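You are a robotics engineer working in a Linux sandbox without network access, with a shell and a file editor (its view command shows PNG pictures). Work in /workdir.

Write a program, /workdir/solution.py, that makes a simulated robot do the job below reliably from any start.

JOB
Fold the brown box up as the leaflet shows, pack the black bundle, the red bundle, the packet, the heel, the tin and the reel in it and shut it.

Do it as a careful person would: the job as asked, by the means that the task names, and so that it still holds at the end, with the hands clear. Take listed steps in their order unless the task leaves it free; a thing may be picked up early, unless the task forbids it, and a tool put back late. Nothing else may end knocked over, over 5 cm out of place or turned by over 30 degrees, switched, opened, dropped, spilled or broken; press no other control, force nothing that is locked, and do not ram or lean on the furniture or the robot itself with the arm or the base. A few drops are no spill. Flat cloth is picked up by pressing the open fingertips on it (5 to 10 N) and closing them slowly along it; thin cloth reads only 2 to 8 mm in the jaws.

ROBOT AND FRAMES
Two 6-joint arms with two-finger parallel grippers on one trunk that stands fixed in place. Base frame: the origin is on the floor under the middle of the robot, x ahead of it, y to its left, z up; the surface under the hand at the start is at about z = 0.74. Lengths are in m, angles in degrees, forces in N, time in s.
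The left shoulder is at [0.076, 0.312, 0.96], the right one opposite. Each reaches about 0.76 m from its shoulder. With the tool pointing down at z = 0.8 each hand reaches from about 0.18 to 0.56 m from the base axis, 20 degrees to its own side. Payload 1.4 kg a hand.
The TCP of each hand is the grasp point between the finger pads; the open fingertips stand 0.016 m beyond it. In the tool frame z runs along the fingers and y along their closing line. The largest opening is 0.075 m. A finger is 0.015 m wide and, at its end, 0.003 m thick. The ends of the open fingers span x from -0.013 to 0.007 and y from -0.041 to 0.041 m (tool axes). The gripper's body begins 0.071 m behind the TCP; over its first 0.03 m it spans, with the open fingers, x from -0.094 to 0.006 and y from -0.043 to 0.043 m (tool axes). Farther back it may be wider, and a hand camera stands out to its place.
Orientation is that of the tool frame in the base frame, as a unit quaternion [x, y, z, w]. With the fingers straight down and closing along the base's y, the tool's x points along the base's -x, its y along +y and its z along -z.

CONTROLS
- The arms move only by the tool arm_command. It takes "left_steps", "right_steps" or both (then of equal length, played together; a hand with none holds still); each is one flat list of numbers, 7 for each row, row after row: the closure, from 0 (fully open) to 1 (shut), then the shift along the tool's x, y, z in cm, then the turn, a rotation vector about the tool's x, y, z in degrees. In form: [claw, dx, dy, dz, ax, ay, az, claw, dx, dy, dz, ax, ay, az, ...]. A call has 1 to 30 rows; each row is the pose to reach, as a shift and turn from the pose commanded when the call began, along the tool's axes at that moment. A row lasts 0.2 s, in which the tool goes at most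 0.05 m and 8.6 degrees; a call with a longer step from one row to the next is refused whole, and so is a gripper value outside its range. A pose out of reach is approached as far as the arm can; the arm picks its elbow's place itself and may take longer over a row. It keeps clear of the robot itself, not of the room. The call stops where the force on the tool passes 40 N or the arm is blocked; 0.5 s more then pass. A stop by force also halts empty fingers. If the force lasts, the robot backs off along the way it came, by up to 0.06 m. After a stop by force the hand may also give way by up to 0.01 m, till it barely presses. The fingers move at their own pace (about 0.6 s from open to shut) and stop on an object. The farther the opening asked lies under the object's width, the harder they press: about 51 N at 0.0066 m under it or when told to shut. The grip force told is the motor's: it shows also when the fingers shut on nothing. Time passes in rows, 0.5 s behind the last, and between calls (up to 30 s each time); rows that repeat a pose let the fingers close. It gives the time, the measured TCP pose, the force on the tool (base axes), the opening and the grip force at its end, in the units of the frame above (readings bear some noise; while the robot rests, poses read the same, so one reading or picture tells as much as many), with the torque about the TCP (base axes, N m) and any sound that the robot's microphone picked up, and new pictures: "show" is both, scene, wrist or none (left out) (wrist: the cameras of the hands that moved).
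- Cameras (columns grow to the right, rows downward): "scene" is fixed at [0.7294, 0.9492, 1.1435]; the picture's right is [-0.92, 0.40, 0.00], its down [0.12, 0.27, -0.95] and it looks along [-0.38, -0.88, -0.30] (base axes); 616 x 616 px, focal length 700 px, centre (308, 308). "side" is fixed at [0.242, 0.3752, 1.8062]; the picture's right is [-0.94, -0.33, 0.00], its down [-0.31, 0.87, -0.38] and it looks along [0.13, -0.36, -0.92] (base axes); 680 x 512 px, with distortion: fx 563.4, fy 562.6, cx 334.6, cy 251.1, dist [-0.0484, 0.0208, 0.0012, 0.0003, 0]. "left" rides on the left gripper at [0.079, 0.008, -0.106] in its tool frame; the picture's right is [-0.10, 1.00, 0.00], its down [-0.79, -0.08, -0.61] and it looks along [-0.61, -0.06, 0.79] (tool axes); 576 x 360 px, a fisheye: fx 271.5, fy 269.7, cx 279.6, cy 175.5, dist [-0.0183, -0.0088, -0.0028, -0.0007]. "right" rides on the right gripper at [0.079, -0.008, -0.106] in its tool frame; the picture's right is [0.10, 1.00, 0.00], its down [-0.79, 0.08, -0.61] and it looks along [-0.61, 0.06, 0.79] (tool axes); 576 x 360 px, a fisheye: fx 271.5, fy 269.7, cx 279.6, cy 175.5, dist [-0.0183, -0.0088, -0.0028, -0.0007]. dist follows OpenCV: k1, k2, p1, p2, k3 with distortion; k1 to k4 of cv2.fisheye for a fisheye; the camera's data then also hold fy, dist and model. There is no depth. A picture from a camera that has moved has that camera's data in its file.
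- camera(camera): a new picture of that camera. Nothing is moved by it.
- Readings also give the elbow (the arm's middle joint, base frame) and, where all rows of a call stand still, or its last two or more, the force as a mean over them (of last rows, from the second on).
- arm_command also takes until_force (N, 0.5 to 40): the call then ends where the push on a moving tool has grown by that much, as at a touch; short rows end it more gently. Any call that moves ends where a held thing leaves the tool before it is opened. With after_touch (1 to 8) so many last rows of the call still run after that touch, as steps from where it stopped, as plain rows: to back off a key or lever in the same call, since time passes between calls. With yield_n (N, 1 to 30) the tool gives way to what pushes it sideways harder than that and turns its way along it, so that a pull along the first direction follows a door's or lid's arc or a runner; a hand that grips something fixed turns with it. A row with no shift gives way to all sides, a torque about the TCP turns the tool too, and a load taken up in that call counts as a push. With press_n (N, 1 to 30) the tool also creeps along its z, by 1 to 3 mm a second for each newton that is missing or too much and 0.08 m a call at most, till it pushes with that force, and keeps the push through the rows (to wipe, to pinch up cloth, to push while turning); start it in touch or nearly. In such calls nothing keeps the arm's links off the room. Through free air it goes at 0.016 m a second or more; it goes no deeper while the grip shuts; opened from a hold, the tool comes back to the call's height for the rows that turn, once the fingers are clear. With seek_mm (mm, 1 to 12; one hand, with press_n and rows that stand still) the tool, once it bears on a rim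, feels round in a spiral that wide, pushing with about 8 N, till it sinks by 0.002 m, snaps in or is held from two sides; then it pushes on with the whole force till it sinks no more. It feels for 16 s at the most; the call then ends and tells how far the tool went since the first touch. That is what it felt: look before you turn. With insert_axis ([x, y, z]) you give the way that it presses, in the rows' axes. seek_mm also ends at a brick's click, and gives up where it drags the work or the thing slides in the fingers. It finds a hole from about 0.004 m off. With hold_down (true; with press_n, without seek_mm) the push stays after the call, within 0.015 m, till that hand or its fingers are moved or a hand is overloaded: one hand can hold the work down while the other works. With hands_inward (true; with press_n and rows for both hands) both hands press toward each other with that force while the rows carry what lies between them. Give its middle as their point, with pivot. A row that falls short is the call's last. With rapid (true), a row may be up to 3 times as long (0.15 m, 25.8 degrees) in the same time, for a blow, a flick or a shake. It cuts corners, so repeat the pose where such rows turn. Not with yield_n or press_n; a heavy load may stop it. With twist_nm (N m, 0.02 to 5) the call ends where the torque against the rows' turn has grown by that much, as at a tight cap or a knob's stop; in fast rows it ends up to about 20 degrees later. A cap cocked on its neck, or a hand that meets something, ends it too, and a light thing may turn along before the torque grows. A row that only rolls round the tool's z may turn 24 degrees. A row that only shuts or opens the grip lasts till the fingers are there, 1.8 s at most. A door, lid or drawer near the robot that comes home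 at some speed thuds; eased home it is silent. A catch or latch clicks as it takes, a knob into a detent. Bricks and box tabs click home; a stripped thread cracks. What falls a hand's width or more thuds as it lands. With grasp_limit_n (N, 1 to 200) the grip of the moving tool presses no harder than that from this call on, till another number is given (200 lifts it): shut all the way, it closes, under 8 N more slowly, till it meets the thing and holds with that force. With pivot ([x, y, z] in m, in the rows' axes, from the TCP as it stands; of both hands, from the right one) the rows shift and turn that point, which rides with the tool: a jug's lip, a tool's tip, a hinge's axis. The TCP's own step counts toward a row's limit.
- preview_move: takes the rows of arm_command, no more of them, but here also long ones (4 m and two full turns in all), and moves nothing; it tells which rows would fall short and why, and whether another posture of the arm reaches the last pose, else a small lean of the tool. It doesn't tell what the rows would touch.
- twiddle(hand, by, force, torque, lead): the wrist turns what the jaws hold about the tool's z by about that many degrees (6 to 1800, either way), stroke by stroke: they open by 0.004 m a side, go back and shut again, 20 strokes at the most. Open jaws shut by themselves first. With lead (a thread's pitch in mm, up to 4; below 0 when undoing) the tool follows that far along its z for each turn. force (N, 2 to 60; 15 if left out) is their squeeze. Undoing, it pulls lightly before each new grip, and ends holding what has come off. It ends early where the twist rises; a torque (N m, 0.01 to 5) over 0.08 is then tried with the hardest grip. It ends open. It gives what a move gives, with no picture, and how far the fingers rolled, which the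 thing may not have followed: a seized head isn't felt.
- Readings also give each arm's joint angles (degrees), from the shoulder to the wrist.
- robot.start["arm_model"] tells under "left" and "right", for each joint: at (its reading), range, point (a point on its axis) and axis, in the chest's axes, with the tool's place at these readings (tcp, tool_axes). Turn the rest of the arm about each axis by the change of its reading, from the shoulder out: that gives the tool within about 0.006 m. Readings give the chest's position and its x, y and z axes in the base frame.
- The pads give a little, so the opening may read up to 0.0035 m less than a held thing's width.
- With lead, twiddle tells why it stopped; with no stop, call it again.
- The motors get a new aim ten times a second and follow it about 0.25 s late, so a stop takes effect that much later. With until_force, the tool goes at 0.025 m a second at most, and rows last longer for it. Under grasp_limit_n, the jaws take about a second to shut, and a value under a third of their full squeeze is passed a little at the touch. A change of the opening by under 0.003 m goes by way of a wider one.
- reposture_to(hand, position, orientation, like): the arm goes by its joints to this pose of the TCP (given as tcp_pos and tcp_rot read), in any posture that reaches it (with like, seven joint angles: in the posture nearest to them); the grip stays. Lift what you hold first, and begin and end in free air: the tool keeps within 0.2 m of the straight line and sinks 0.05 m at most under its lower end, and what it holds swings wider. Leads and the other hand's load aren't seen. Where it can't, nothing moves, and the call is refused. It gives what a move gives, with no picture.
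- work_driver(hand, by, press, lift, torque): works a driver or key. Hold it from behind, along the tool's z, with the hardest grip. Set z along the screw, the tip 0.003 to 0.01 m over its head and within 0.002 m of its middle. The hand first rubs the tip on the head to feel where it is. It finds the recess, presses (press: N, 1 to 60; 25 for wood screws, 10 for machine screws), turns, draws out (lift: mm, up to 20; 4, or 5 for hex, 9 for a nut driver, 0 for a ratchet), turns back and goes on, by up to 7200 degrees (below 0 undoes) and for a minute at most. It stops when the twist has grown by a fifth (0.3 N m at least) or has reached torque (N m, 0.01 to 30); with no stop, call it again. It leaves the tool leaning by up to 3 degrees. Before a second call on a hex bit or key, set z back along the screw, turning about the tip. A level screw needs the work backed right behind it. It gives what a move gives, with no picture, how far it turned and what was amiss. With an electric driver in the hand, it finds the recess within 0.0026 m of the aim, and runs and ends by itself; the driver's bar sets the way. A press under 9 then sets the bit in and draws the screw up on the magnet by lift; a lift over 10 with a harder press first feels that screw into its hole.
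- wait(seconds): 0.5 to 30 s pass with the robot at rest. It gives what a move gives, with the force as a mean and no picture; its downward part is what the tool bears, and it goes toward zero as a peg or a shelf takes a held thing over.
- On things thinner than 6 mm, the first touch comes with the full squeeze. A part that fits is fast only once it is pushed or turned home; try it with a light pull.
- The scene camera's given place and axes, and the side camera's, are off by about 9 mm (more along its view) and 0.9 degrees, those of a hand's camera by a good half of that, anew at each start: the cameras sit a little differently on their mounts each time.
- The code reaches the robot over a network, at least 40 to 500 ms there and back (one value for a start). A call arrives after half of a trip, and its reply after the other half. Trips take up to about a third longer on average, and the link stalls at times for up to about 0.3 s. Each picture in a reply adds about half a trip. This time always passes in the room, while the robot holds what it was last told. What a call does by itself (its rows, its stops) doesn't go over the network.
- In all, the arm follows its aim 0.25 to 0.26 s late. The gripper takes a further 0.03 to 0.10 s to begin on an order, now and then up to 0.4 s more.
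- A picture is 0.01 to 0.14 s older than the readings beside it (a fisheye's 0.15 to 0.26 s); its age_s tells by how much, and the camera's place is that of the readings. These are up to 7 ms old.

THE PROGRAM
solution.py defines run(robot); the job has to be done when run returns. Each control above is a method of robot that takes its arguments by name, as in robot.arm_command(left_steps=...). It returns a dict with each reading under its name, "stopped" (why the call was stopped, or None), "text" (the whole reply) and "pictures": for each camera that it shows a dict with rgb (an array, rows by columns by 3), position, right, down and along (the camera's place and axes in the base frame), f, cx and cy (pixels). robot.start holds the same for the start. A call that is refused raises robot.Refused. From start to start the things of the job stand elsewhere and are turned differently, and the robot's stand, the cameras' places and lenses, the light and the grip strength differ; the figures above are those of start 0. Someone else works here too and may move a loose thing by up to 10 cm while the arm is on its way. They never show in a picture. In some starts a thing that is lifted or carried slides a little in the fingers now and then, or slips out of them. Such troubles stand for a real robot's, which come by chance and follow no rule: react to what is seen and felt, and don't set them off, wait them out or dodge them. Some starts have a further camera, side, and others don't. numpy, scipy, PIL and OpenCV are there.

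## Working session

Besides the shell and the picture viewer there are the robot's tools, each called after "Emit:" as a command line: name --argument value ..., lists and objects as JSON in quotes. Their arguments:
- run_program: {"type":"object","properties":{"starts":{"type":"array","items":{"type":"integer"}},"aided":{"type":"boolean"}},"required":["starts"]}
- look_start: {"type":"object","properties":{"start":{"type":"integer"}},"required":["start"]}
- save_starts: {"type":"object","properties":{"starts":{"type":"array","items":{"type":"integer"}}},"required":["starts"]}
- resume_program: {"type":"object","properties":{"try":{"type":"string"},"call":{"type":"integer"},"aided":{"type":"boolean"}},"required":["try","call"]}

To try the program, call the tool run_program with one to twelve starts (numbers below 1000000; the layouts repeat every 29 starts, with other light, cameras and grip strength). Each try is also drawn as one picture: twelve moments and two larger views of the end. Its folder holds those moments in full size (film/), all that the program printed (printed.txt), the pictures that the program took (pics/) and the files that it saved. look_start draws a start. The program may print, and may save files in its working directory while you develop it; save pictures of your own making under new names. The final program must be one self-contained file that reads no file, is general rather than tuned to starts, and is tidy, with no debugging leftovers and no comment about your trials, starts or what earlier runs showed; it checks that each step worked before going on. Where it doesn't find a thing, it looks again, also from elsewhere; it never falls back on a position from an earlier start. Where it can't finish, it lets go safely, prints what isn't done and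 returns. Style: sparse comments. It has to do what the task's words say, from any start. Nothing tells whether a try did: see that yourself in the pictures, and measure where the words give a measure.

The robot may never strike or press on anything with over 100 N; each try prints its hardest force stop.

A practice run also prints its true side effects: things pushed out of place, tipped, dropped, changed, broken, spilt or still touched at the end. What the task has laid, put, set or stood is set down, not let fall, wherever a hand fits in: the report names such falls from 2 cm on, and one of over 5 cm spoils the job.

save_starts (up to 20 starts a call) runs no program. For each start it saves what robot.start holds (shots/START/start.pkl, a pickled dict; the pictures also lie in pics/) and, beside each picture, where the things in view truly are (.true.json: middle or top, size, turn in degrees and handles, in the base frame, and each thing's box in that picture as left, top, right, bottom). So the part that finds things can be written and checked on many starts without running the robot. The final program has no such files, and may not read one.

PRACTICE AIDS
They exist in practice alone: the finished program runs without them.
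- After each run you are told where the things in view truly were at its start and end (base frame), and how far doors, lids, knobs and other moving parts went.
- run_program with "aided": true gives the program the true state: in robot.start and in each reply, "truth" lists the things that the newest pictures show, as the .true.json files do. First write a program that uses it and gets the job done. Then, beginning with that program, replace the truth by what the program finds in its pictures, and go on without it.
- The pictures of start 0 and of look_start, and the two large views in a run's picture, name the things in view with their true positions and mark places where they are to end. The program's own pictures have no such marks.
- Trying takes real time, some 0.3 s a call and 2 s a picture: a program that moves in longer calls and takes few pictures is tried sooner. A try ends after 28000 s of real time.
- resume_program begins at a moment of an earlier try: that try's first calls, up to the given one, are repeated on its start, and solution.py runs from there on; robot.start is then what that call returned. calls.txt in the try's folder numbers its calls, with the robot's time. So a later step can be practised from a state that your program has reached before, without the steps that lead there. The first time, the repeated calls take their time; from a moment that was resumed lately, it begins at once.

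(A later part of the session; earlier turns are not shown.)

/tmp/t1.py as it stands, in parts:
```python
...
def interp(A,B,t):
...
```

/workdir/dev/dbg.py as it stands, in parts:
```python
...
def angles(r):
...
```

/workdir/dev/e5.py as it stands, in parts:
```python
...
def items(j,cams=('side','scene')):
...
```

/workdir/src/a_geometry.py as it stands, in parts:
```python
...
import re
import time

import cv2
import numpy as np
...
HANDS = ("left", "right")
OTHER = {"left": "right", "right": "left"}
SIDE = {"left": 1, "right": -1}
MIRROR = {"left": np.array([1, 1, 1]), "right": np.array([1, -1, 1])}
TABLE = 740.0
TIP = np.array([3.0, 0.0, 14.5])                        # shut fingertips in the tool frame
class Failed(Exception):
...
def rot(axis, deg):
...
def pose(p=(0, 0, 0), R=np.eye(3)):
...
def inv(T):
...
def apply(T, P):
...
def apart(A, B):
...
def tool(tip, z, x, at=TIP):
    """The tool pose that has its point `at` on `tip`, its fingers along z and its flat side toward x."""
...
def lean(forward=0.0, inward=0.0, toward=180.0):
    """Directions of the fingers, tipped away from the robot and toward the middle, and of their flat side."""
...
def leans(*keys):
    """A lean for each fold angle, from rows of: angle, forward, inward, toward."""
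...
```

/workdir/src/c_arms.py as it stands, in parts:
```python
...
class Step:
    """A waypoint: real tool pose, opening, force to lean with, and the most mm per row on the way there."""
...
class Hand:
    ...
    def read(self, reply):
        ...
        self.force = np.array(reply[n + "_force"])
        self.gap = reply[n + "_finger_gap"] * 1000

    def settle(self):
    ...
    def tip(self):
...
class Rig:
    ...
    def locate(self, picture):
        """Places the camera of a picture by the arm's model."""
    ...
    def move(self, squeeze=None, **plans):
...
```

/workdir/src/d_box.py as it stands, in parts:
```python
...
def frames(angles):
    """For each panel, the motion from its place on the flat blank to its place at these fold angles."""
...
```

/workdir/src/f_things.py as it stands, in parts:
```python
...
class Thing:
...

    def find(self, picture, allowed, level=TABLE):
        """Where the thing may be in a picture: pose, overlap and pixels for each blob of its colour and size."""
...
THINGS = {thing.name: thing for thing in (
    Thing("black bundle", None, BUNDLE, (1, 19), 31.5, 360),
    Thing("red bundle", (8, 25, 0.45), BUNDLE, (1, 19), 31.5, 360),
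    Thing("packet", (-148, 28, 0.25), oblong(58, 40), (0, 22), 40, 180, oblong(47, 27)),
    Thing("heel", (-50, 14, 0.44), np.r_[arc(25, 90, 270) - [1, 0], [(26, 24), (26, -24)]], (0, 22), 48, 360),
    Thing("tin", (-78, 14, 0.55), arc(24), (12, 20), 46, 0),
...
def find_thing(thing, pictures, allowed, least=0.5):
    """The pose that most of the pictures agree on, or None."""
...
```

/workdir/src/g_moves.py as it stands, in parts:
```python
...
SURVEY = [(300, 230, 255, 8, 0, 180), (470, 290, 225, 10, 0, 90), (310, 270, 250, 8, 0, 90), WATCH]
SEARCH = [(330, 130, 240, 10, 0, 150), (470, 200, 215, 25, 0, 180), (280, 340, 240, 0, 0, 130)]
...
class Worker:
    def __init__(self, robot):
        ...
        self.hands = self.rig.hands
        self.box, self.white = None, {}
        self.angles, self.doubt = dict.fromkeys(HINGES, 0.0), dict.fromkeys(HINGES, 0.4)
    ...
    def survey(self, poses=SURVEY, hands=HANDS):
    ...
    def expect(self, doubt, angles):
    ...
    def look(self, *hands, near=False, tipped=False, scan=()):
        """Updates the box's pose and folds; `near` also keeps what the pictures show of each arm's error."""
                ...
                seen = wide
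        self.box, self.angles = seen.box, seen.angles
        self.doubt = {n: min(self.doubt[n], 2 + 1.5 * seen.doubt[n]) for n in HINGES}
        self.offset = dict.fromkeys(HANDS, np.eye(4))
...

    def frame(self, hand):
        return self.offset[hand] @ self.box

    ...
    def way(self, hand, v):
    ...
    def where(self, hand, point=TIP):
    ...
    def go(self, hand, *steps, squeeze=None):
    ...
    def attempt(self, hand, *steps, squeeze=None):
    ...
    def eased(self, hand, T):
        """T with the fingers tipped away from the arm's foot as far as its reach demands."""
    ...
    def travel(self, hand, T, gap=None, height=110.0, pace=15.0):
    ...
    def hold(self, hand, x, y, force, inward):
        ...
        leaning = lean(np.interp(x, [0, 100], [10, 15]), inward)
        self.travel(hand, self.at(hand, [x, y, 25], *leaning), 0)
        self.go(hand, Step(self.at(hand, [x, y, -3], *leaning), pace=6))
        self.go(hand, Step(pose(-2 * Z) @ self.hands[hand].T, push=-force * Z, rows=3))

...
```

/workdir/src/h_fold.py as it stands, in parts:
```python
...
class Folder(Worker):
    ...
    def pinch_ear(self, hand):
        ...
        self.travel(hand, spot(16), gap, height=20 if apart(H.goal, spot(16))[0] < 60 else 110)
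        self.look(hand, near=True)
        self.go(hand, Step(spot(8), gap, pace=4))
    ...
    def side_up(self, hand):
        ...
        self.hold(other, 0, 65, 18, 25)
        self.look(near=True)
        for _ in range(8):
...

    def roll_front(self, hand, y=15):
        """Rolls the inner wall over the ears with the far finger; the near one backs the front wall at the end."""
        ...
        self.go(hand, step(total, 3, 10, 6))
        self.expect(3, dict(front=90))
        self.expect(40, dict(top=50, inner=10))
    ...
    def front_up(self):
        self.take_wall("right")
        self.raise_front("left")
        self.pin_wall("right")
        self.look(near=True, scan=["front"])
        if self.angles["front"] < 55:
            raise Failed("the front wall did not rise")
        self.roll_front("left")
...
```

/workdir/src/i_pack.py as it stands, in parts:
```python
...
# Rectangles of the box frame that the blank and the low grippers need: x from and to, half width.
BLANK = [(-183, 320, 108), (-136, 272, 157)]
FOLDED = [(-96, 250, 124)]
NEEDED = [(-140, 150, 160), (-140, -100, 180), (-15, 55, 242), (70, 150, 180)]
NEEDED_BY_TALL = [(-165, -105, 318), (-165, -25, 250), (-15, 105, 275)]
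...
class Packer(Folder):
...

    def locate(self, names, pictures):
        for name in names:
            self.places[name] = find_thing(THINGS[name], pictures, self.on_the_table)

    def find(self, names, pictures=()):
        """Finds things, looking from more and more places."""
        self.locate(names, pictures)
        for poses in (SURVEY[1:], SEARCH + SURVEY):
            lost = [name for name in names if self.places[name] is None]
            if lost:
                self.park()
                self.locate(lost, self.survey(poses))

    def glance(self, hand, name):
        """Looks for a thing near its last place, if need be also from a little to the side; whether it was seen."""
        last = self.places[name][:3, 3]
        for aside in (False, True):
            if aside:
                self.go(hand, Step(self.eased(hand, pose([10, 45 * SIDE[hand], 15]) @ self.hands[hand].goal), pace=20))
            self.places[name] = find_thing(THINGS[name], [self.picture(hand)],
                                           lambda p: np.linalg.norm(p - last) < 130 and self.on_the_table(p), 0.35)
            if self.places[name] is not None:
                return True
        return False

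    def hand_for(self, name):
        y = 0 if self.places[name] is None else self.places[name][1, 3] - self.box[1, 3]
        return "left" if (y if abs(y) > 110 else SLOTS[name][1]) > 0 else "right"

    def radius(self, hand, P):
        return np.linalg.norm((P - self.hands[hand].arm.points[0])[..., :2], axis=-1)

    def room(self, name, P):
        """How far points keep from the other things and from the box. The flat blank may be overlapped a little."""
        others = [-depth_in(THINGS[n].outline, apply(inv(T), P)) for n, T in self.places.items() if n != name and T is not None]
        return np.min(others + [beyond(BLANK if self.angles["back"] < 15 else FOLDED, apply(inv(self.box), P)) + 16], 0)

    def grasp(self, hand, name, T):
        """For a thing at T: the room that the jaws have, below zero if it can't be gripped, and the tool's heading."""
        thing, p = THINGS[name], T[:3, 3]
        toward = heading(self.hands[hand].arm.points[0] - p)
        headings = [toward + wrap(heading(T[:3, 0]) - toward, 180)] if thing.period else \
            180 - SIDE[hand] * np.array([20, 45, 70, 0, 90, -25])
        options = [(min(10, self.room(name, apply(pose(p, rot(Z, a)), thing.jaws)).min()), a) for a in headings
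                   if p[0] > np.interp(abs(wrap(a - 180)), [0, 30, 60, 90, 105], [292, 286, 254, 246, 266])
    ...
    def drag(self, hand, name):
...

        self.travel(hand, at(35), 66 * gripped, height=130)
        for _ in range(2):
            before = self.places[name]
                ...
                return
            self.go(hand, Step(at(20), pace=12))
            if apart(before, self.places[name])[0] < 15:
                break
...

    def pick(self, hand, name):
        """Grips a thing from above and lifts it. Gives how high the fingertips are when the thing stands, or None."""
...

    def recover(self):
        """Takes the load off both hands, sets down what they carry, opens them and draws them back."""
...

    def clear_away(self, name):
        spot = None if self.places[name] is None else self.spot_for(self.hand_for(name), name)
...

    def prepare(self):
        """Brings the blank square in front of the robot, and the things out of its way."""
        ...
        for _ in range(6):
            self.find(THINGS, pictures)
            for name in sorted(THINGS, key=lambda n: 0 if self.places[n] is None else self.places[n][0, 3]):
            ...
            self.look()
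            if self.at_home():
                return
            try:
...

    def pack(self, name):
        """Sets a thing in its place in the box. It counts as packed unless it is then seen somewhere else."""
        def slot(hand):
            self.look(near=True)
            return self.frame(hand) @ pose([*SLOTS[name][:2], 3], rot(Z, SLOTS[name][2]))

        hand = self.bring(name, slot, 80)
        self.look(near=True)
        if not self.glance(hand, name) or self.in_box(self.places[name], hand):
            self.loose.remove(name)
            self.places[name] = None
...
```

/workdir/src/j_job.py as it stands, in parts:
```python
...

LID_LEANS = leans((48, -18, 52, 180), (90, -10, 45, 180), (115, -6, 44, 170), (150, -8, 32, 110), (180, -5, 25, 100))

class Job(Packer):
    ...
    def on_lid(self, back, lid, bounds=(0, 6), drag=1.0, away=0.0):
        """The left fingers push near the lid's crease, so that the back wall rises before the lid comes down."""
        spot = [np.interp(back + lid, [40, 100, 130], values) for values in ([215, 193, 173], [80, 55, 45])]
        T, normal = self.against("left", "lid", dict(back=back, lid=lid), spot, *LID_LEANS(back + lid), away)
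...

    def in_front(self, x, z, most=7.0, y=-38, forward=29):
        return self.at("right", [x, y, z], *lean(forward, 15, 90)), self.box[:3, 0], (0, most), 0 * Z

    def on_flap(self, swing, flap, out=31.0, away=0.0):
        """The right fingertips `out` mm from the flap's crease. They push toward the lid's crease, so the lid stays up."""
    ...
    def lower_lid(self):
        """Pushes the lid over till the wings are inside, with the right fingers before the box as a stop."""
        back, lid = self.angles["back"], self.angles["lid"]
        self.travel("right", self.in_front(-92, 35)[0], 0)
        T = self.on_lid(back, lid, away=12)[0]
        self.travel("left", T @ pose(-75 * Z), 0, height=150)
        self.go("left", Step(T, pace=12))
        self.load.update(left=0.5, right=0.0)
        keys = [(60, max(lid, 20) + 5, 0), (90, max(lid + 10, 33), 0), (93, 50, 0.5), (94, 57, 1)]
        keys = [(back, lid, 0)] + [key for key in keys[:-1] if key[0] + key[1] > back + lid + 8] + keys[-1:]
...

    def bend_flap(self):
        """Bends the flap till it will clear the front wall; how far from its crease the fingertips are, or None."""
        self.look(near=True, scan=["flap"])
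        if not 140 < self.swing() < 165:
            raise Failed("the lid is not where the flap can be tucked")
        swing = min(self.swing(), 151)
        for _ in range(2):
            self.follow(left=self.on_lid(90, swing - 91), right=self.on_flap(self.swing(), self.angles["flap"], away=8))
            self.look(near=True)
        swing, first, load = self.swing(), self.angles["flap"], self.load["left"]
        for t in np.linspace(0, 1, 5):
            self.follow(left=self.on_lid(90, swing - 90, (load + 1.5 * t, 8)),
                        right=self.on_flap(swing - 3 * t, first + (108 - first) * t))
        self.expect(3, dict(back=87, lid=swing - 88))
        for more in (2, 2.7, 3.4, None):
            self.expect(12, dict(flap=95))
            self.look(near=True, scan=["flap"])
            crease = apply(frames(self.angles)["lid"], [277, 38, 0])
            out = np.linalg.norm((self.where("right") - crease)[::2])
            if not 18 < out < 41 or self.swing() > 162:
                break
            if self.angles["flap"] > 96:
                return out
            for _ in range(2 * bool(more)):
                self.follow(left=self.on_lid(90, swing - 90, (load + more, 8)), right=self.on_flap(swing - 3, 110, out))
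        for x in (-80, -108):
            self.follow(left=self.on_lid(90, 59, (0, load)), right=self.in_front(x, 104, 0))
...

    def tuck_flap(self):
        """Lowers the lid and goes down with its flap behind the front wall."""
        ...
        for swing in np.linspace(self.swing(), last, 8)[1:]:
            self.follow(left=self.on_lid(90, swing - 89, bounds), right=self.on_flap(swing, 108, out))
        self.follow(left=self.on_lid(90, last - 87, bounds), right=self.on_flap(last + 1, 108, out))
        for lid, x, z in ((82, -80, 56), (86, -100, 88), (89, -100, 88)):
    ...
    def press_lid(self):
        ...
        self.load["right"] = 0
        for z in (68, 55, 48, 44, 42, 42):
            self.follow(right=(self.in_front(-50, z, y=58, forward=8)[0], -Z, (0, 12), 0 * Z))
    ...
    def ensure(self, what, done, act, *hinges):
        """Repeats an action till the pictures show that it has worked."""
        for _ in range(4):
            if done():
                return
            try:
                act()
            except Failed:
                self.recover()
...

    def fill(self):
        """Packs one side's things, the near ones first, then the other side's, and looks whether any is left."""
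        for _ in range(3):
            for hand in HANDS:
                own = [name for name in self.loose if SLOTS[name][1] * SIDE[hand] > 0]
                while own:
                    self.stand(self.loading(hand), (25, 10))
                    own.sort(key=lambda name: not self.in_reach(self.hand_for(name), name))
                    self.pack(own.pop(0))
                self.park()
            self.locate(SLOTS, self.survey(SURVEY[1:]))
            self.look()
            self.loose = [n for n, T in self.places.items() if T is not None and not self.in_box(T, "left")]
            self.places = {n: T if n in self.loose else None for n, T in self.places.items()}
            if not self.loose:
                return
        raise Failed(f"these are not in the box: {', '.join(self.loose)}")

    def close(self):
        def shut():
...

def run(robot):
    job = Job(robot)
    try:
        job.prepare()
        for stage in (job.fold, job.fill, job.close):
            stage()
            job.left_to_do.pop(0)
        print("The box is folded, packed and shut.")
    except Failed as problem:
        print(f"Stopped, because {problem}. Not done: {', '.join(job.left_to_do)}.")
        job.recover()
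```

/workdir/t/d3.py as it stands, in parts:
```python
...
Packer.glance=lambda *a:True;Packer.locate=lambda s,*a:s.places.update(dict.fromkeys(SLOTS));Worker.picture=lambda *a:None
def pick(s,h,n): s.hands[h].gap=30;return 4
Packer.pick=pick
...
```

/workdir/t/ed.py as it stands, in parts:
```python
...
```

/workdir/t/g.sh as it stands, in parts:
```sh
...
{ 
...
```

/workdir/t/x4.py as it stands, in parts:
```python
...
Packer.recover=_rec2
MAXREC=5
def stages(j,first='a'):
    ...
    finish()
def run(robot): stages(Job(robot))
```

```bash
cd /workdir && cat > t/moved.py <<'E'
import pickle,glob,sys,re,numpy as np
for d in sorted(glob.glob('/workdir/runs/'+sys.argv[1])):
    try: S=pickle.load(open(d+'/shots.pkl','rb'))
    except Exception: continue
    log=open(d+'/log.txt').read();acts=[(int(a),b) for a,b in re.findall(r'^#(\d+) (?:!! )?((?:drag|pick) \w+ [a-z ]+?|slide_blank|take_front|carry|back_up|raise_front) ',log,re.M)]
    acts=[(int(l.split()[0][1:]),l) for l in log.split('\n') if re.match(r'#\d+ (!! )?(drag|pick|slide_blank|take_front|carry|back_up|raise_front|take_edge)',l)]
    last={}
    for s in S:
        for n,t in s['truth'].items():
            if 'now' in t or 'centre' not in t or 'inside' in n: continue
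            p=np.array(t['centre'])*1000
            if n in last:
                c,q=last[n];dist=np.linalg.norm((p-q)[:2])
                mine=[l for k,l in acts if c-14<=k<=s['call']+30 and (n in l or n=='brown box' and not re.search('drag|pick',l))]
                if dist>15 and not mine and not (abs(q[1])<125 and q[0]<500 and n!='brown box' and c>400): print(d[-11:],n,c,s['call'],q.round(),p.round())
            last[n]=(s['call'],p)
E
python3 t/moved.py '08[78]_*' | head -30
```

```text
087_start23 packet 103 110 [610.  76. 751.] [599. 126. 751.]
/087_start7 reel 145 157 [494. 173. 755.] [365. 213. 755.]
/087_start7 brown box 680 697 [391.  -9. 741.] [406.  -3. 741.]
088_start19 black bundle 261 266 [261. 186. 750.] [327. 156. 750.]
088_start19 black bundle 373 387 [327. 158. 750.] [330. 188. 750.]
/088_start7 reel 142 154 [491. 172. 755.] [433. 204. 755.]
```

```bash
cd /workdir && grep -E "^#2(5[0-9]|6[0-9]) " runs/088_start19/log.txt | cut -c1-130; . t/g.sh; g 088_start19 "2(59|6[0-7])" left | cut -c1-100;  g 088_start19 "2(59|6[0-7])" right | cut -c1-100; tail -5 runs/088_start19/printed.txt | cut -c1-300
```

```text
#254    waited (354,-36) y2 t0 Rbear=167 Rside=77 Lbear=-30 Rfear=79 Lside=82
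#255 push_over right right back ear g0.0/0.0 (354,-36) y2 t0 Rbear=103 Lbear=-30 Rside=76 Lside=82
#261 look ensure lr n198 s0.99 box err [-2, 0, 0] 1 Rside=76(-2) Rfear=79(-0) Rbear=100(+0)
#267 look ear_in lr n123 s0.91 box err [-5, -1, 0] -0 
#259 513.2 [0.3336, 0.2404, 1.0079] [1.4, -0.6, 0.9] gap 0.0746 0.1 
#262 520.7 [0.3331, 0.2406, 1.0076] [1.9, -1.2, 1.0] gap 0.0746 0.1 
#263 522.3 [0.333, 0.2406, 1.0076] [1.0, -0.1, 0.6] gap 0.0746 0.1 
#264 523.5 [0.3329, 0.2406, 1.0075] [1.5, 0.6, 0.3] gap 0.0746 0.2 
#265 526.0 [0.2432, 0.1233, 0.8117] [0.2, 0.2, 0.9] gap 0.0001 37.3 
#259 513.2 [0.33, -0.2397, 1.0074] [1.9, 0.9, 0.0] gap 0.0746 0.0 
#262 520.7 [0.4608, -0.0784, 0.7755] [0.2, -0.4, 1.0] gap 0.0001 39.4 
#263 522.3 [0.4648, -0.0751, 0.7587] [-1.6, -1.9, 6.2] gap 0.0001 39.5 
#264 523.5 [0.4612, -0.0782, 0.7542] [0.4, -0.9, 20.6] gap 0.0001 39.2 
#265 526.0 [0.4607, -0.0784, 0.7538] [0.4, -0.7, 21.9] gap 0.0001 38.9 
OOPS Failed('the black bundle could not be moved') ['stages:2201', 'fill:2007', '_pk2:2184', 'pack:1801', 'bring:1694']
calls 542 pics 195 real 1049 cpu 107 start 04:52:03
```

```bash
cd /workdir && cp -r src /tmp/src088 && cat > /tmp/e1.py <<'E'
exec(open('/workdir/t/ed.py').read())
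C='src/c_arms.py'
sub(C,'''        self.gap = reply[n + "_finger_gap"] * 1000
''','''        self.gap, self.squeeze = reply[n + "_finger_gap"] * 1000, reply[n + "_grasp_force"]
''')
# ---- look: a moved box ends the action
sub(G,'''        self.box, self.angles = seen.box, seen.angles
''','''        self.displaced = apart(self.box, seen.box)[0] > 35
        self.box, self.angles = seen.box, seen.angles
''')
sub(G,'''    def frame(self, hand):
''','''    def aim(self, *hands, **how):
        """Looks from close by before a hand makes contact."""
        self.look(*hands, near=True, **how)
        if self.displaced:
            raise Failed("the box is not where it was")

    def frame(self, hand):
''')
sub(G,"self.box, self.white = None, {}","self.box, self.displaced, self.white = None, False, {}")
sub(G,'''        self.travel(hand, self.at(hand, [x, y, 25], *leaning), 0)
        self.go(hand, Step(self.at(hand, [x, y, -3], *leaning), pace=6))
''','''        self.travel(hand, self.at(hand, [x, y, 85], *leaning), 0)
        self.aim()
        self.go(hand, Step(self.at(hand, [x, y, 25], *leaning), pace=15), Step(self.at(hand, [x, y, -3], *leaning), pace=6))
''')
sub(H,"self.look(hand, near=True)","self.aim(hand)",0)
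sub(H,"self.look(near=True)","self.aim()",0)
sub(H,"self.look(near=True, ","self.aim(",0)
# ---- a strip that is already curled
cut(H,'''    def roll_front(''','''        self.expect(3, dict(front=90))''','''    def curled(self):
        return self.angles["top"] + self.angles["inner"] > 50

    def roll_front(self, hand, y=15):
        """Rolls the inner wall over the ears with the far finger; the near one backs the front wall at the end."""
        H, total = self.hands[hand], min(120, self.angles["top"] + self.angles["inner"])

        def spot(total, front=90):
            top = min(86, total * 0.8)
            F = frames(dict(front=front, top=top, inner=total - top))["inner"]
            P = apply(F, [-134.8 - np.interp(total, [0, 40, 90, 130, 180], [39, 40, 41, 38, 34]), y, 0])
            return P - X * np.interp(total, [0, 15, 90, 130], [5, 3, 1.5, 0]), F[:3, 2]

        def step(total, force, slack, rows, front=90):
            P, normal = spot(total, front)
            gap = np.clip((45 if total < 90 else spot(total)[0][0] + 80.5) + slack, 0, 75)
            push = self.way(hand, normal * force * [1 if total < 90 else 0.3, 1, 1])
            return Step(self.at(hand, P, *ROLL_LEAN, TIP + Y * gap / 2), gap, push, pace=6, rows=rows)

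        if self.curled():                               # left so by an earlier attempt
            first = step(total, 0, 24, 1, self.angles["front"])
            self.travel(hand, pose(self.way(hand, [-15, 0, 22])) @ first.T, first.gap, height=130)
            self.aim()
            self.go(hand, *[step(total, 3, 24, 2, a) for a in np.linspace(self.angles["front"], 90, 4)])
        else:
            for a in np.linspace(self.angles["front"], 90, 3)[1:]:
                T, normal = self.against(hand, "inner", dict(front=a), (-166, y), *ROLL_LEAN)
                self.go(hand, Step(T, push=normal * 3, pace=6))
        self.go(hand, step(total, 3, 10, 6))
''')
sub(H,'''        self.raise_front("left")
        self.pin_wall("right")
        self.aim(scan=["front"])
        if self.angles["front"] < 55:
''','''        if not self.curled():
            self.raise_front("left")
        self.pin_wall("right")
        self.aim(scan=["front"])
        if self.angles["front"] < (35 if self.curled() else 55):
''')
# ---- things
sub(I,"BLANK = [(-183, 320, 108), (-136, 272, 157)]\nFOLDED = [(-96, 250, 124)]\n",
 "BLANK = [(-183, 300, 102), (280, 320, 92), (-136, 134, 157), (100, 262, 145)]\nFOLDED = [(-96, 250, 124)]\nINSIDE = [(-62, 70, 95)]\n")
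cut(I,"    def find(self","    def hand_for(",'''    def find(self, names, pictures=()):
        """Finds things, looking from more and more places, at last down into the box."""
        self.locate(names, pictures)
        for poses in (SURVEY[1:], SEARCH + SURVEY):
            lost = [name for name in names if self.places[name] is None]
            if lost:
                self.park()
                self.locate(lost, self.survey(poses))
        for hand in HANDS:
            lost = [name for name in names if self.places[name] is None]
            if lost and self.walled():
                self.travel(hand, self.at(hand, [40, 15, 150], *lean(5, 0, 180)), 75, height=170)
                self.locate(lost, [self.picture(hand)], 0.35)
                self.park(hand)

    def glance(self, hand, name):
        """Looks for a thing near its last place, if need be also from the side, and for its neighbours."""
        last = self.places[name][:3, 3]

        def near(p):
            return np.linalg.norm(p - last) < 130 and self.on_the_table(p)

        for aside in (False, True):
            if aside:
                self.go(hand, Step(self.eased(hand, pose([10, 45 * SIDE[hand], 15]) @ self.hands[hand].goal), pace=20))
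            picture = self.picture(hand)
            self.places[name] = find_thing(THINGS[name], [picture], near, 0.35)
            for other in self.loose:
                if other != name and self.hand_for(other) == hand:
                    T = find_thing(THINGS[other], [picture], near, 0.6)
                    self.places[other] = self.places[other] if T is None else T
            if self.places[name] is not None:
                return True
        return False

    def walled(self):
        return self.angles["front"] > 70

    def in_box(self, name):
        T = self.places[name]
        return T is not None and self.walled() and (np.abs(apply(inv(self.box), T[:3, 3])[:2]) < [76, 103]).all()

''')
sub(I,'''    def locate(self, names, pictures):
        for name in names:
            self.places[name] = find_thing(THINGS[name], pictures, self.on_the_table)
''','''    def locate(self, names, pictures, least=0.5):
        for name in names:
            self.places[name] = find_thing(THINGS[name], pictures, self.on_the_table, least)
''')
sub(I,'''        return np.min(others + [beyond(BLANK if self.angles["back"] < 15 else FOLDED, apply(inv(self.box), P)) + 16], 0)
''','''        P = apply(inv(self.box), P)
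        box = -beyond(INSIDE, P) if self.in_box(name) else beyond(FOLDED if self.walled() else BLANK, P) + 16
        return np.min(others + [box], 0)
''')
sub(I,'''        self.travel(hand, at(35), 66 * gripped, height=130)
''','''        self.travel(hand, at(35 + 40 * self.in_box(name)), 66 * gripped, height=130)
''')
sub(I,'''            self.go(hand, Step(at(20), pace=12))
''','''            self.go(hand, Step(at(20 + 55 * self.in_box(name)), pace=12))
''')
cut(I,"    def pick(self","    def recover(",'''    def holds(self, hand):
        return self.hands[hand].gap > 18 and self.hands[hand].squeeze > 10

    def pick(self, hand, name, over):
        """Grips a thing and lifts it by `over`; gives how high the fingertips are when it stands. If the grip fails or
        turns slack, the thing is put back and the answer is None."""
        H, thing, boxed = self.hands[hand], THINGS[name], self.in_box(name)
        toward, hover = self.grasp(hand, name, self.places[name])[1], 55 + 35 * boxed

        def at(z):
            return tool(self.places[name][:3, 3] + z * Z, -Z, rot(Z, toward) @ X, GRASP)

        self.travel(hand, at(hover), min(75, thing.width + 28), height=130)
        for _ in range(4):
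            before = at(hover)
            if not self.glance(hand, name) or not self.in_reach(hand, name):
                return None
            room, toward = self.grasp(hand, name, self.places[name])
            opening = min(75, thing.width + 12 + 1.6 * room)
            self.go(hand, Step(at(hover), opening, pace=20))
            shift, turn = apart(before, at(hover))
            if shift < 8 and turn < 12:
                break
        self.go(hand, Step(at(2), pace=10), Step(at(0), push=-2 * Z, rows=2))
        felt = H.tip[2] - TABLE
        if felt < 12 + 18 * boxed:
            self.go(hand, Step(at(felt + 4), rows=2), Step(None, 0, rows=6), squeeze=35)
            height = H.tip[2] - TABLE - felt
            lifted = all(self.holds(hand) and self.attempt(hand, Step(at(felt + 4 + z), pace=9)) for z in (18, 40, over))
            if lifted and self.holds(hand):
                return height
            if H.gap > 18:
                self.attempt(hand, Step(at(felt + 4), pace=12))
            self.attempt(hand, Step(None, opening, rows=3), squeeze=200)
        self.let_up(hand, 50)
        return None

    def set_down(self, hand, target, height, over):
        """Carries the held thing `over` mm above the table to target(hand), and feels for a place where it stands."""
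        H, goal = self.hands[hand], target(hand)

        def at(z, aside=(0, 0)):
            return tool(goal[:3, 3] + [*aside, height + z], -Z, goal[:3, 0], GRASP)

        self.travel(hand, at(over - 15), height=over + height + GRASP[2], pace=10)
        if self.walled() and self.holds(hand):
            self.look(near=True)
            goal = target(hand)
        for aside in ((0, 0), (0, 7), (0, -7), (7, 0), (-7, 0), (0, 0)):
            self.check_grip(hand, 18, 65)
            self.go(hand, Step(at(max(28, H.tip[2] - TABLE - height - 3), aside), pace=8), Step(at(28, aside), pace=8),
                    Step(at(1, aside), pace=5), Step(at(0, aside), push=-1.5 * Z, rows=2))
            if H.tip[2] < goal[2, 3] + height + 11 or not self.holds(hand):
                break
        self.check_grip(hand, 18, 65)
        self.attempt(hand, Step(H.T), Step(None, H.gap + 9, rows=3), squeeze=200)
        self.let_up(hand, over - 10)
        return goal

    def bring(self, name, target, over=48):
        """Sets a thing down at target(hand), its foot there and the tool's x along that x; gives the hand or None."""
        for _ in range(8):
            if self.places[name] is None:
                self.find([name])
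            if self.places[name] is None:
                break
            hand = self.hand_for(name)
            self.park(OTHER[hand])
            try:
                if not self.in_reach(hand, name):
                    self.drag(hand, name)
                elif (height := self.pick(hand, name, over)) is not None:
                    self.places[name] = self.set_down(hand, target, height, over)
                    return hand
            except Failed:
                self.recover()
                self.look()
                self.places[name] = None
        return None

''')
cut(I,"    def clear_away(","    def prepare(",'''    def tidy(self, pictures=()):
        """Finds the loose things and sets aside those that are in the way."""
        self.find(self.loose, pictures)
        seen = [name for name in self.loose if self.places[name] is not None and not self.in_box(name)]
        for name in sorted(seen, key=lambda n: self.places[n][0, 3]):
            spot = None if self.places[name] is None else self.spot_for(self.hand_for(name), name)
            if spot is not None:
                self.bring(name, lambda hand: spot)
        self.park()
        self.look()

''')
cut(I,"            self.find(THINGS, pictures)","            if self.at_home():\n                return","            self.tidy(pictures)\n")
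cut(I,"    def pack(self",None,'''    def pack(self, name):
        """Sets a thing in its place in the box. It counts as packed unless it is then seen somewhere else."""
        hand = self.bring(name, lambda hand: self.frame(hand) @ pose([*SLOTS[name][:2], 3], rot(Z, SLOTS[name][2])), 80)
        if hand:
            self.look()
            seen = self.glance(hand, name)
        if hand and not seen or self.in_box(name):
            self.loose.remove(name)
            self.places[name] = None
''')
# ---- job
sub(J,"leans((48, -18, 52, 180)","leans((48, -8, 52, 180)")
sub(J,"[215, 193, 173]","[200, 190, 173]")
sub(J,"most=7.0, y=-38, forward=29):","most=7.0, y=-38, forward=21):")
sub(J,'''        back, lid = self.angles["back"], self.angles["lid"]
        self.travel("right", self.in_front(-92, 35)[0], 0)
        T = self.on_lid(back, lid, away=12)[0]
        self.travel("left", T @ pose(-75 * Z), 0, height=150)
        self.go("left", Step(T, pace=12))
''','''        back, lid = self.angles["back"], self.angles["lid"]
        self.travel("right", self.in_front(-98, 85)[0], 0)
        self.travel("left", self.on_lid(back, lid, away=12)[0] @ pose(-58 * Z), 0, height=150)
        self.aim()
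        self.rig.move(left=[Step(self.on_lid(back, lid, away=12)[0], pace=12)],
                      right=[Step(self.in_front(-92, 35)[0], pace=12)])
''')
cut(J,"    def bend_flap(","    def tuck_flap(",'''    def bend_flap(self):
        """Bends the flap till it will clear the front wall; how far from its crease the fingertips are, or None."""
        self.aim(scan=["flap"])
        for i in range(6):
            swing = self.swing()
            if not 138 < swing < 165:
                raise Failed("the lid is not where the flap can be tucked")
            self.follow(left=self.on_lid(90, 60), right=self.on_flap(swing, self.angles["flap"], away=8))
            self.aim()
            if i and abs(self.swing() - swing) < 2 and swing > 149.5:
                break
        swing, first, load = self.swing(), self.angles["flap"], self.load["left"]
        for t in (0, 0.25, 0.5, 0.75, 1, 1):
            self.follow(left=self.on_lid(90, swing - 90, (load + 1.5 * t, 8)),
                        right=self.on_flap(swing - 2 * t, first + (108 - first) * t))
        self.expect(4, dict(back=89, lid=swing - 89))
        self.expect(3, dict(flap=102))
        self.aim()
        along, _, across = apply(inv(frames(self.angles)["lid"]), MIRROR["right"] * self.where("right")) - 277 * X
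        if along < 3 and 19 < across < 40 and self.swing() < 162:
            return np.hypot(along, across)
        for x in (-80, -108):
            self.follow(left=self.on_lid(90, 59, (0, load)), right=self.in_front(x, 104, 0))
        self.expect(15, dict(flap=78))

''')
sub(J,"self.on_flap(swing, 108, out))","self.on_flap(swing, 110, out))")
sub(J,"self.on_flap(last + 1, 108, out))","self.on_flap(last + 1, 110, out))")
sub(J,"for z in (68, 55, 48, 44, 42, 42):","for z in (68, 55, 48, 44, 44):")
sub(J,'''        for _ in range(4):
            if done():
                return
            try:
                act()
''','''        for again in range(4):
            if done():
                return
            try:
                if again and self.loose:
                    self.tidy()
                act()
''')
cut(J,"    def fill(self","    def close(",'''    def fill(self):
        """Packs one side's things, the near ones first, then the other side's, and looks whether any is left."""
        for _ in range(3):
            for hand in HANDS:
                own = [name for name in self.loose if SLOTS[name][1] * SIDE[hand] > 0]
                while own:
                    self.stand(self.loading(hand), (25, 10))
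                    own.sort(key=lambda name: not self.in_reach(self.hand_for(name), name))
                    self.pack(own.pop(0))
                self.park()
            self.locate(SLOTS, self.survey(SURVEY[1:]))
            self.look()
            self.loose = [n for n, T in self.places.items() if (n in self.loose or T is not None) and not self.in_box(n)]
            self.places = {n: T if n in self.loose else None for n, T in self.places.items()}
            if all(T is None for T in self.places.values()):
                return
        raise Failed(f"these are not in the box: {', '.join(self.loose)}")

''')
cut(J,"def run(robot)",None,'''def run(robot):
    job = Job(robot)
    try:
        job.prepare()
        for stage in (job.fold, job.fill, job.close):
            stage()
            job.left_to_do.pop(0)
        print(f"The box is shut, but I lost sight of: {', '.join(job.loose)}." if job.loose else
              "The box is folded, packed and shut.")
    except Failed as problem:
        print(f"Stopped, because {problem}. Not done: {', '.join(job.left_to_do)}.")
        with suppress(Failed):
            job.recover()
''')
sub('src/a_geometry.py',"import time\n","import time\nfrom contextlib import suppress\n")
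E
python3 /tmp/e1.py && grep -n "in_box\|self.look(near" src/*.py | cut -c1-140; cat src/e_track.py | sed -n '1,140p'
```

```text
src/i_pack.py:74:    def in_box(self, name):
src/i_pack.py:89:        box = -beyond(INSIDE, P) if self.in_box(name) else beyond(FOLDED if self.walled() else BLANK, P) + 16
src/i_pack.py:136:        self.travel(hand, at(35 + 40 * self.in_box(name)), 66 * gripped, height=130)
src/i_pack.py:141:            self.go(hand, Step(at(20 + 55 * self.in_box(name)), pace=12))
src/i_pack.py:166:        H, thing, boxed = self.hands[hand], THINGS[name], self.in_box(name)
src/i_pack.py:206:            self.look(near=True)
src/i_pack.py:315:        seen = [name for name in self.loose if self.places[name] is not None and not self.in_box(name)]
src/i_pack.py:347:        if hand and not seen or self.in_box(name):
src/j_job.py:202:            self.loose = [n for n, T in self.places.items() if (n in self.loose or T is not None) and not self.in_box(n)]


# ---- seeing the box

def edge_pieces():
    """Short pieces of all cut edges and creases: panel, middle, half length along the edge, whether a crease."""
    def on_crease(name, p):
        _, at, axis, _ = PANELS[name]
        return np.linalg.norm(np.cross(p - [*at, MID], axis)) < 0.5

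    out = []
    for i, (name, (parent, _, _, outline)) in enumerate(PANELS.items()):
        corners = np.c_[outline, np.full(len(outline), MID)]
        for a, b in zip(corners, np.roll(corners, -1, 0)):
            count = int(np.linalg.norm(b - a) / 15 + 0.4)
            for p in (a + (b - a) * (k + 0.5) / count for k in range(count)):
                if not any(PANELS[child][0] == name and on_crease(child, p) for child in HINGES):
                    tab = p[0] < -181 and 45 < abs(p[1]) < 75
                    out.append((i, p - 2.9 * tab * X, (b - a) / count / 2, bool(parent) and on_crease(name, p)))
    return map(np.array, zip(*out))


def hangs_on(panel, hinge):
    return panel is not None and (panel == hinge or hangs_on(PANELS[panel][0], hinge))


PIECE_PANEL, PIECE_AT, PIECE_HALF, PIECE_CREASE = edge_pieces()
PIECE_PARENT = np.array([list(PANELS).index(panel[0] or "bottom") for panel in PANELS.values()])[PIECE_PANEL]
CARRIES = np.array([[hangs_on(panel, hinge) for hinge in HINGES] for panel in PANELS])
OFFSETS = np.arange(-12, 12.01, 0.5)


class Shape:
    """The box's panels and edges in the room."""

    def __init__(self, box, angles):
        self.frames = np.array([box @ F for F in frames(angles).values()])
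        R, p = self.frames[PIECE_PANEL, :3, :3], self.frames[PIECE_PANEL, :3, 3]
        self.at, self.half = (R @ PIECE_AT[..., None])[..., 0] + p, (R @ PIECE_HALF[..., None])[..., 0]
        self.normal, self.parent_normal = R[..., 2], self.frames[PIECE_PARENT, :3, 2]
        self.pivots = np.array([apply(F, [*PANELS[n][1], MID]) for n, F in zip(HINGES, self.frames[1:])])
        self.axes = np.array([F[:3, :3] @ PANELS[n][2] for n, F in zip(HINGES, self.frames[1:])])

    def hit(self, eye, P):
        """How far from the eye the rays through these points first meet a panel."""
        rays, first = unit(P - eye), np.full(P.shape[:-1], np.inf)
        for F, (_, _, _, outline) in zip(self.frames, PANELS.values()):
            origin, along = apply(inv(F), eye), rays @ F[:3, :3]
            far = (MID - origin[2]) / (along[..., 2] + 1e-9)
            met = (far > 0) & (depth_in(outline, origin + along * far[..., None]) > -0.5)
            first = np.where(met, np.minimum(first, far), first)
        return first

    def surface(self, step=22):
        grid = np.stack(np.meshgrid(np.arange(-176, 320, step), np.arange(-143, 150, step), MID), -1).reshape(-1, 3)
        return np.concatenate([apply(F, grid[depth_in(panel[3], grid) > 3])
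                               for F, panel in zip(self.frames, PANELS.values())])


class Edges:
    """The pieces of edge that a camera should see: outline against the room, or a line between card and card."""

    def __init__(self, picture, camera, shape, among=True):
        eye = camera[:3, 3]
        view = shape.at - eye
        across = unit(np.cross(view, shape.half))
        beside = np.stack([0 * across, 4.5 * across, -4.5 * across])
        hit = shape.hit(eye, shape.at + beside)
        plus, minus = np.isfinite(hit[1:])
        px = picture.project(shape.at, camera)
        keep = among & (hit[0] > np.linalg.norm(view, axis=1) - 2.5) & (plus | minus) & picture.inside(px)
        keep &= np.linalg.norm(np.cross(unit(view), unit(shape.half)), axis=1) > 0.15
        self.picture, self.index, self.outline = picture, np.flatnonzero(keep), (plus != minus)[keep]
        outward = np.cross(shape.normal, shape.half)
        across = (across * np.where(np.where(plus == minus, (across * outward).sum(1) < 0, plus), -1, 1)[:, None])[keep]
        view, normal, parent, crease = view[keep], shape.normal[keep], shape.parent_normal[keep], PIECE_CREASE[keep]
        thick = MID * np.where(crease, 1, np.abs((normal * across).sum(1)))
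        self.broadside = ramp(np.abs((normal * unit(view)).sum(1)), 0.05, 0.3)
        facing, parent_facing = (-np.sign((n * view).sum(1, keepdims=True)) for n in (normal, parent))
        cut_shows = ~crease & ((outward[keep] * view).sum(1) < 0)
        corner = np.where(crease[:, None], 1.2 * unit(normal + parent) * np.where(facing == parent_facing, facing, -1),
                          normal * facing * ~cut_shows[:, None])
        self.at = shape.at[keep] + np.where(self.outline[:, None], across * thick[:, None], MID * corner)
        thick = np.where(self.outline, 0, np.where(crease, 1.2, thick * cut_shows))
        self.px = picture.project(self.at[:, None] + shape.half[keep, None] * np.linspace(-0.7, 0.7, 4)[:, None], camera)
        along = unit(self.px[:, -1] - self.px[:, 0])
        normal = np.c_[along[:, 1], -along[:, 0]]
        moved = picture.project(self.at[:, None] + np.r_[np.eye(3) * 0.1, np.zeros((1, 3))], camera)
        slope = ((moved[:, :3] - moved[:, 3:]) * normal[:, None]).sum(-1) / 0.1
        self.scale = np.abs((slope * across).sum(1))
        sign = np.sign((slope * across).sum(1))[:, None]
        self.normal, self.slope, self.width = normal * sign, slope * sign, thick * self.scale

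    def profile(self, image, offsets):
        px = self.px[:, :, None] + self.normal[:, None, None] * offsets[:, None, :, None]
        return sample(image, px).mean(1)

    def score(self, offsets):
        """From 0 to 1, how much each piece looks like its edge when shifted across by these pixels."""
        picture = self.picture
        span = np.maximum(self.width + 1.1, offsets[:, 1] - offsets[:, 0])[:, None]
        inner, outer = (self.profile(picture.card, offsets + s * (span + 1.5)) for s in (-1, 1))
        near, far = (self.profile(picture.card, offsets + s * span) for s in (-1, 1))
        a, b, c = (self.profile(picture.light, offsets + s * span) for s in (-1, 0, 1))
        outline = np.clip(near - far, 0, 1) * ramp(inner, 0.3, 0.7) * ramp(outer, 0.7, 0.3)
        contrast = np.abs(a - c) + 2 * np.maximum(np.minimum(a, c) - b, 0)
        line = contrast / (contrast + 0.15) * ramp(np.where(a > c, inner, outer), 0.3, 0.7)
        line *= np.where(PIECE_CREASE[self.index, None], 1, ramp(inner, 0.4, 0.8))
        return np.where(self.outline[:, None], outline, line) * (self.profile(picture.free, offsets) > 0.9)


class Sighting:
    """Fits the box's pose, its fold angles and a small error of each camera's pose to pictures."""

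    def __init__(self, pictures, box, angles, box_sigma, angle_sigma, camera_sigma):
        self.pictures, self.start = pictures, (box, np.array([angles[n] for n in HINGES]))
        self.sigma = np.r_[box_sigma, [angle_sigma[n] for n in HINGES], np.tile(camera_sigma, len(pictures))]
        self.set(np.zeros(len(self.sigma)))

    def set(self, x):
        self.x = x
        self.box = self.start[0] @ nudge(x[:6])
        self.angles = dict(zip(HINGES, self.start[1] + x[6:20]))
        self.cameras = [pose(p.tip) @ nudge(e) @ pose(-p.tip) @ p.T for p, e in zip(self.pictures, x[20:].reshape(-1, 6))]
        self.shape = Shape(self.box, self.angles)

    def edges(self, among=True):
        return [Edges(p, camera, self.shape, among) for p, camera in zip(self.pictures, self.cameras)]

    def jacobian(self, i, edges):
        g, P, R = edges.slope, edges.at, self.start[0][:3, :3]
        J = np.zeros((len(g), len(self.x)))
        J[:, :6] = np.c_[g @ R, np.radians(np.cross(P - self.box[:3, 3], g)) @ R]
        swing = np.cross(self.shape.axes, P[:, None] - self.shape.pivots)
        J[:, 6:20] = np.radians((swing * g[:, None]).sum(-1)) * CARRIES[PIECE_PANEL[edges.index]]
        J[:, 20 + 6 * i:26 + 6 * i] = -np.c_[g, np.radians(np.cross(P - self.pictures[i].tip, g))]
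        return J

    def refine(self, rounds=12, spread=None):
        """Matches edges within a window that narrows as the fit gets surer."""
```

```bash
cd /workdir && cat > /tmp/e2.py <<'E'
exec(open('/workdir/t/ed.py').read())
sub(I,'''    def set_down(self, hand, target, height, over):''','''    def set_down(self, hand, name, target, height, over):''')
sub(I,"self.set_down(hand, target, height, over)","self.set_down(hand, name, target, height, over)")
sub(I,'''        self.attempt(hand, Step(H.T), Step(None, H.gap + 9, rows=3), squeeze=200)
        self.let_up(hand, over - 10)
''','''        top = H.tip[2] - TABLE - height + THINGS[name].height
        self.attempt(hand, Step(H.T), Step(None, H.gap + 9, rows=3), squeeze=200)
        self.let_up(hand, over - 10)
        if top > 54:
            raise Failed(f"the {name} stands on something")
''')
E
python3 /tmp/e2.py; python3 - <<'E'
exec(open('/workdir/t/off.py').read())
for tip,b,l,f in (((-64,95),90,66,98),((-63,95),90,66,104),((-66,91),90,64,102),((-60,109),88,65,93),((-63,97),90,63,106),((-62,97),90,61,105),((-61,104),89,68,95),((-68,95),91,65,93),((-72,92),90,64,90)):
    print(f,(apply(inv(frames(dict(back=b,lid=l))['lid']),[tip[0],38,tip[1]])-277*X)[::2].round(1))
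E
timeout 500 python3 t/d3.py "[(355,-30),(362,30)]" 2>&1 | tail -12 | cut -c1-600
```

```text
98 [-0.1 19.3]
104 [-1.  18.9]
102 [-0.8 28.9]
93 [ 3.1 13.5]
106 [-1.2 24.8]
105 [-3.  29.5]
95 [1.8 7.6]
93 [ 2.8 20.6]
90 [ 5.1 30.7]
Traceback (most recent call last):
  File "/workdir/t/d3.py", line 42, in <module>
    try: f()
         ~^^
  File "<string>", line 2058, in fill
  File "<string>", line 1854, in pack
  File "<string>", line 1742, in bring
TypeError: pick() takes 3 positional arguments but 4 were given
```

```bash
cd /workdir && cat > /tmp/e3.py <<'E'
exec(open('/workdir/t/ed.py').read())
sub(J,"self.on_flap(swing - 2 * t, first","self.on_flap(swing - t, first")
sub(J,"19 < across < 40","15 < across < 40")
sub(J,"out=31.0","out=32.0")
sub('t/d3.py',"def pick(s,h,n): s.hands[h].gap=30;return 4","def pick(s,h,n,o): s.hands[h].gap=30;return 4")
sub('t/x4.py',"def run(robot): stages(Job(robot))",'''_sd=Packer.set_down
def run(robot): stages(Job(robot))''')
E
python3 /tmp/e3.py; timeout 500 python3 t/d3.py "[(355,-30),(362,30)]" 2>&1 | tail -12 | cut -c1-900; cat mk.sh; python3 -c "
import pickle;s=pickle.load(open('/workdir/shots/10/start.pkl','rb'));print([k for k in s])"
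```

```text
355 -30 {'r:shift_box<flap_in': (5, 5)}
362 30 {'r:let_up<ear_in': (5, 3), 'r:raise_front<front_up': (2, 3), 'l:carry<flap_in': (5, 3)}
#!/bin/bash
cd /workdir; cat src/*.py t/dbg.py "$@" > solution.py; python3 -c "import ast;ast.parse(open('/workdir/solution.py').read())"
['stopped', 'text', 'time_s', 'left_tcp_pos', 'left_tcp_rot', 'left_force', 'left_ft_torque', 'left_finger_gap', 'left_grasp_force', 'left_joint angles', 'left_elbow', 'right_tcp_pos', 'right_tcp_rot', 'right_force', 'right_ft_torque', 'right_finger_gap', 'right_grasp_force', 'right_joint angles', 'right_elbow', 'chest position', 'chest axes', 'pictures', 'arm_model']
```

```bash
cd /workdir && ls shots | tr '\n' ' '; cat > t/x5.py <<'E'
MODE=None
def provoke(robot,modes):
    global MODE
    for s,m in modes.items():
        st=pickle.load(open(f'/workdir/shots/{s}/start.pkl','rb'))
        if np.allclose(st['left_tcp_pos']+st['right_tcp_pos'],robot.start['left_tcp_pos']+robot.start['right_tcp_pos'],atol=6e-4): MODE=m
    print('mode',MODE)
ONCE={}
def once(k):
    ONCE[k]=ONCE.get(k,0)+1;return ONCE[k]==1
_lf=Folder.latch_front
def _lf2(s,h):
    if MODE=='rolled' and once('l'): raise Failed('provoked')
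    _lf(s,h)
Folder.latch_front=_lf2
_g3=Worker.go
def _go3(s,h,*st,**k):
    f=sys._getframe(1)
    if MODE=='half' and f.f_code.co_name=='roll_front' and f.f_locals.get('aim',0)>118 and once('h'): raise Failed('provoked')
    _go(s,h,*st,**k)
    if f.f_code.co_name=='roll_front':
        H=s.hands[h];print('     roll aim',int(f.f_locals.get('aim',-1)),'F %.1f'%f.f_locals.get('force',0),s.where(h,TIP+Y*H.gap/2)[::2],_T('front','top','inner','left side','left front ear','right front ear'))
    if MODE in('drop','drop2') and f.f_code.co_name=='travel' and sys._getframe(2).f_code.co_name=='set_down' and s.walled():
        n=sys._getframe(2).f_locals['name']
        if n in {'drop':('black bundle','heel','reel'),'drop2':('red bundle','packet','tin')}[MODE] and once(n):
            H=s.hands[h];d={'black bundle':(-45,25),'heel':(10,30),'reel':(-30,-30),'red bundle':(-35,-10),'packet':(0,28),'tin':(-20,20)}[n]
            _go(s,h,Step(pose(s.box[:3,:3]@[*d,0])@H.goal,pace=10),Step(None,60,rows=3));print('  DROPPED',n,D['calls'])
Worker.go=_go3
def run(robot):
    provoke(robot,{3:'rolled',5:'half',8:'drop',9:'drop2'});stages(Job(robot))
E
sed -i 's/^MAXREC=5/MAXREC=9/' t/x4.py; ./mk.sh t/x4.py t/x5.py
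```

```text
0 1 10 11 12 13 14 15 16 17 18 19 2 20 21 22 23 24 25 26 27 28 3 4 5 6 7 8 9 
```

```bash
cd /workdir && sed -i 's/Step(None,60,rows=3));print/Step(None,70,rows=3),Step(None,0,rows=5));print/' t/x5.py && ./mk.sh t/x4.py t/x5.py
```

```text
(no output)
```

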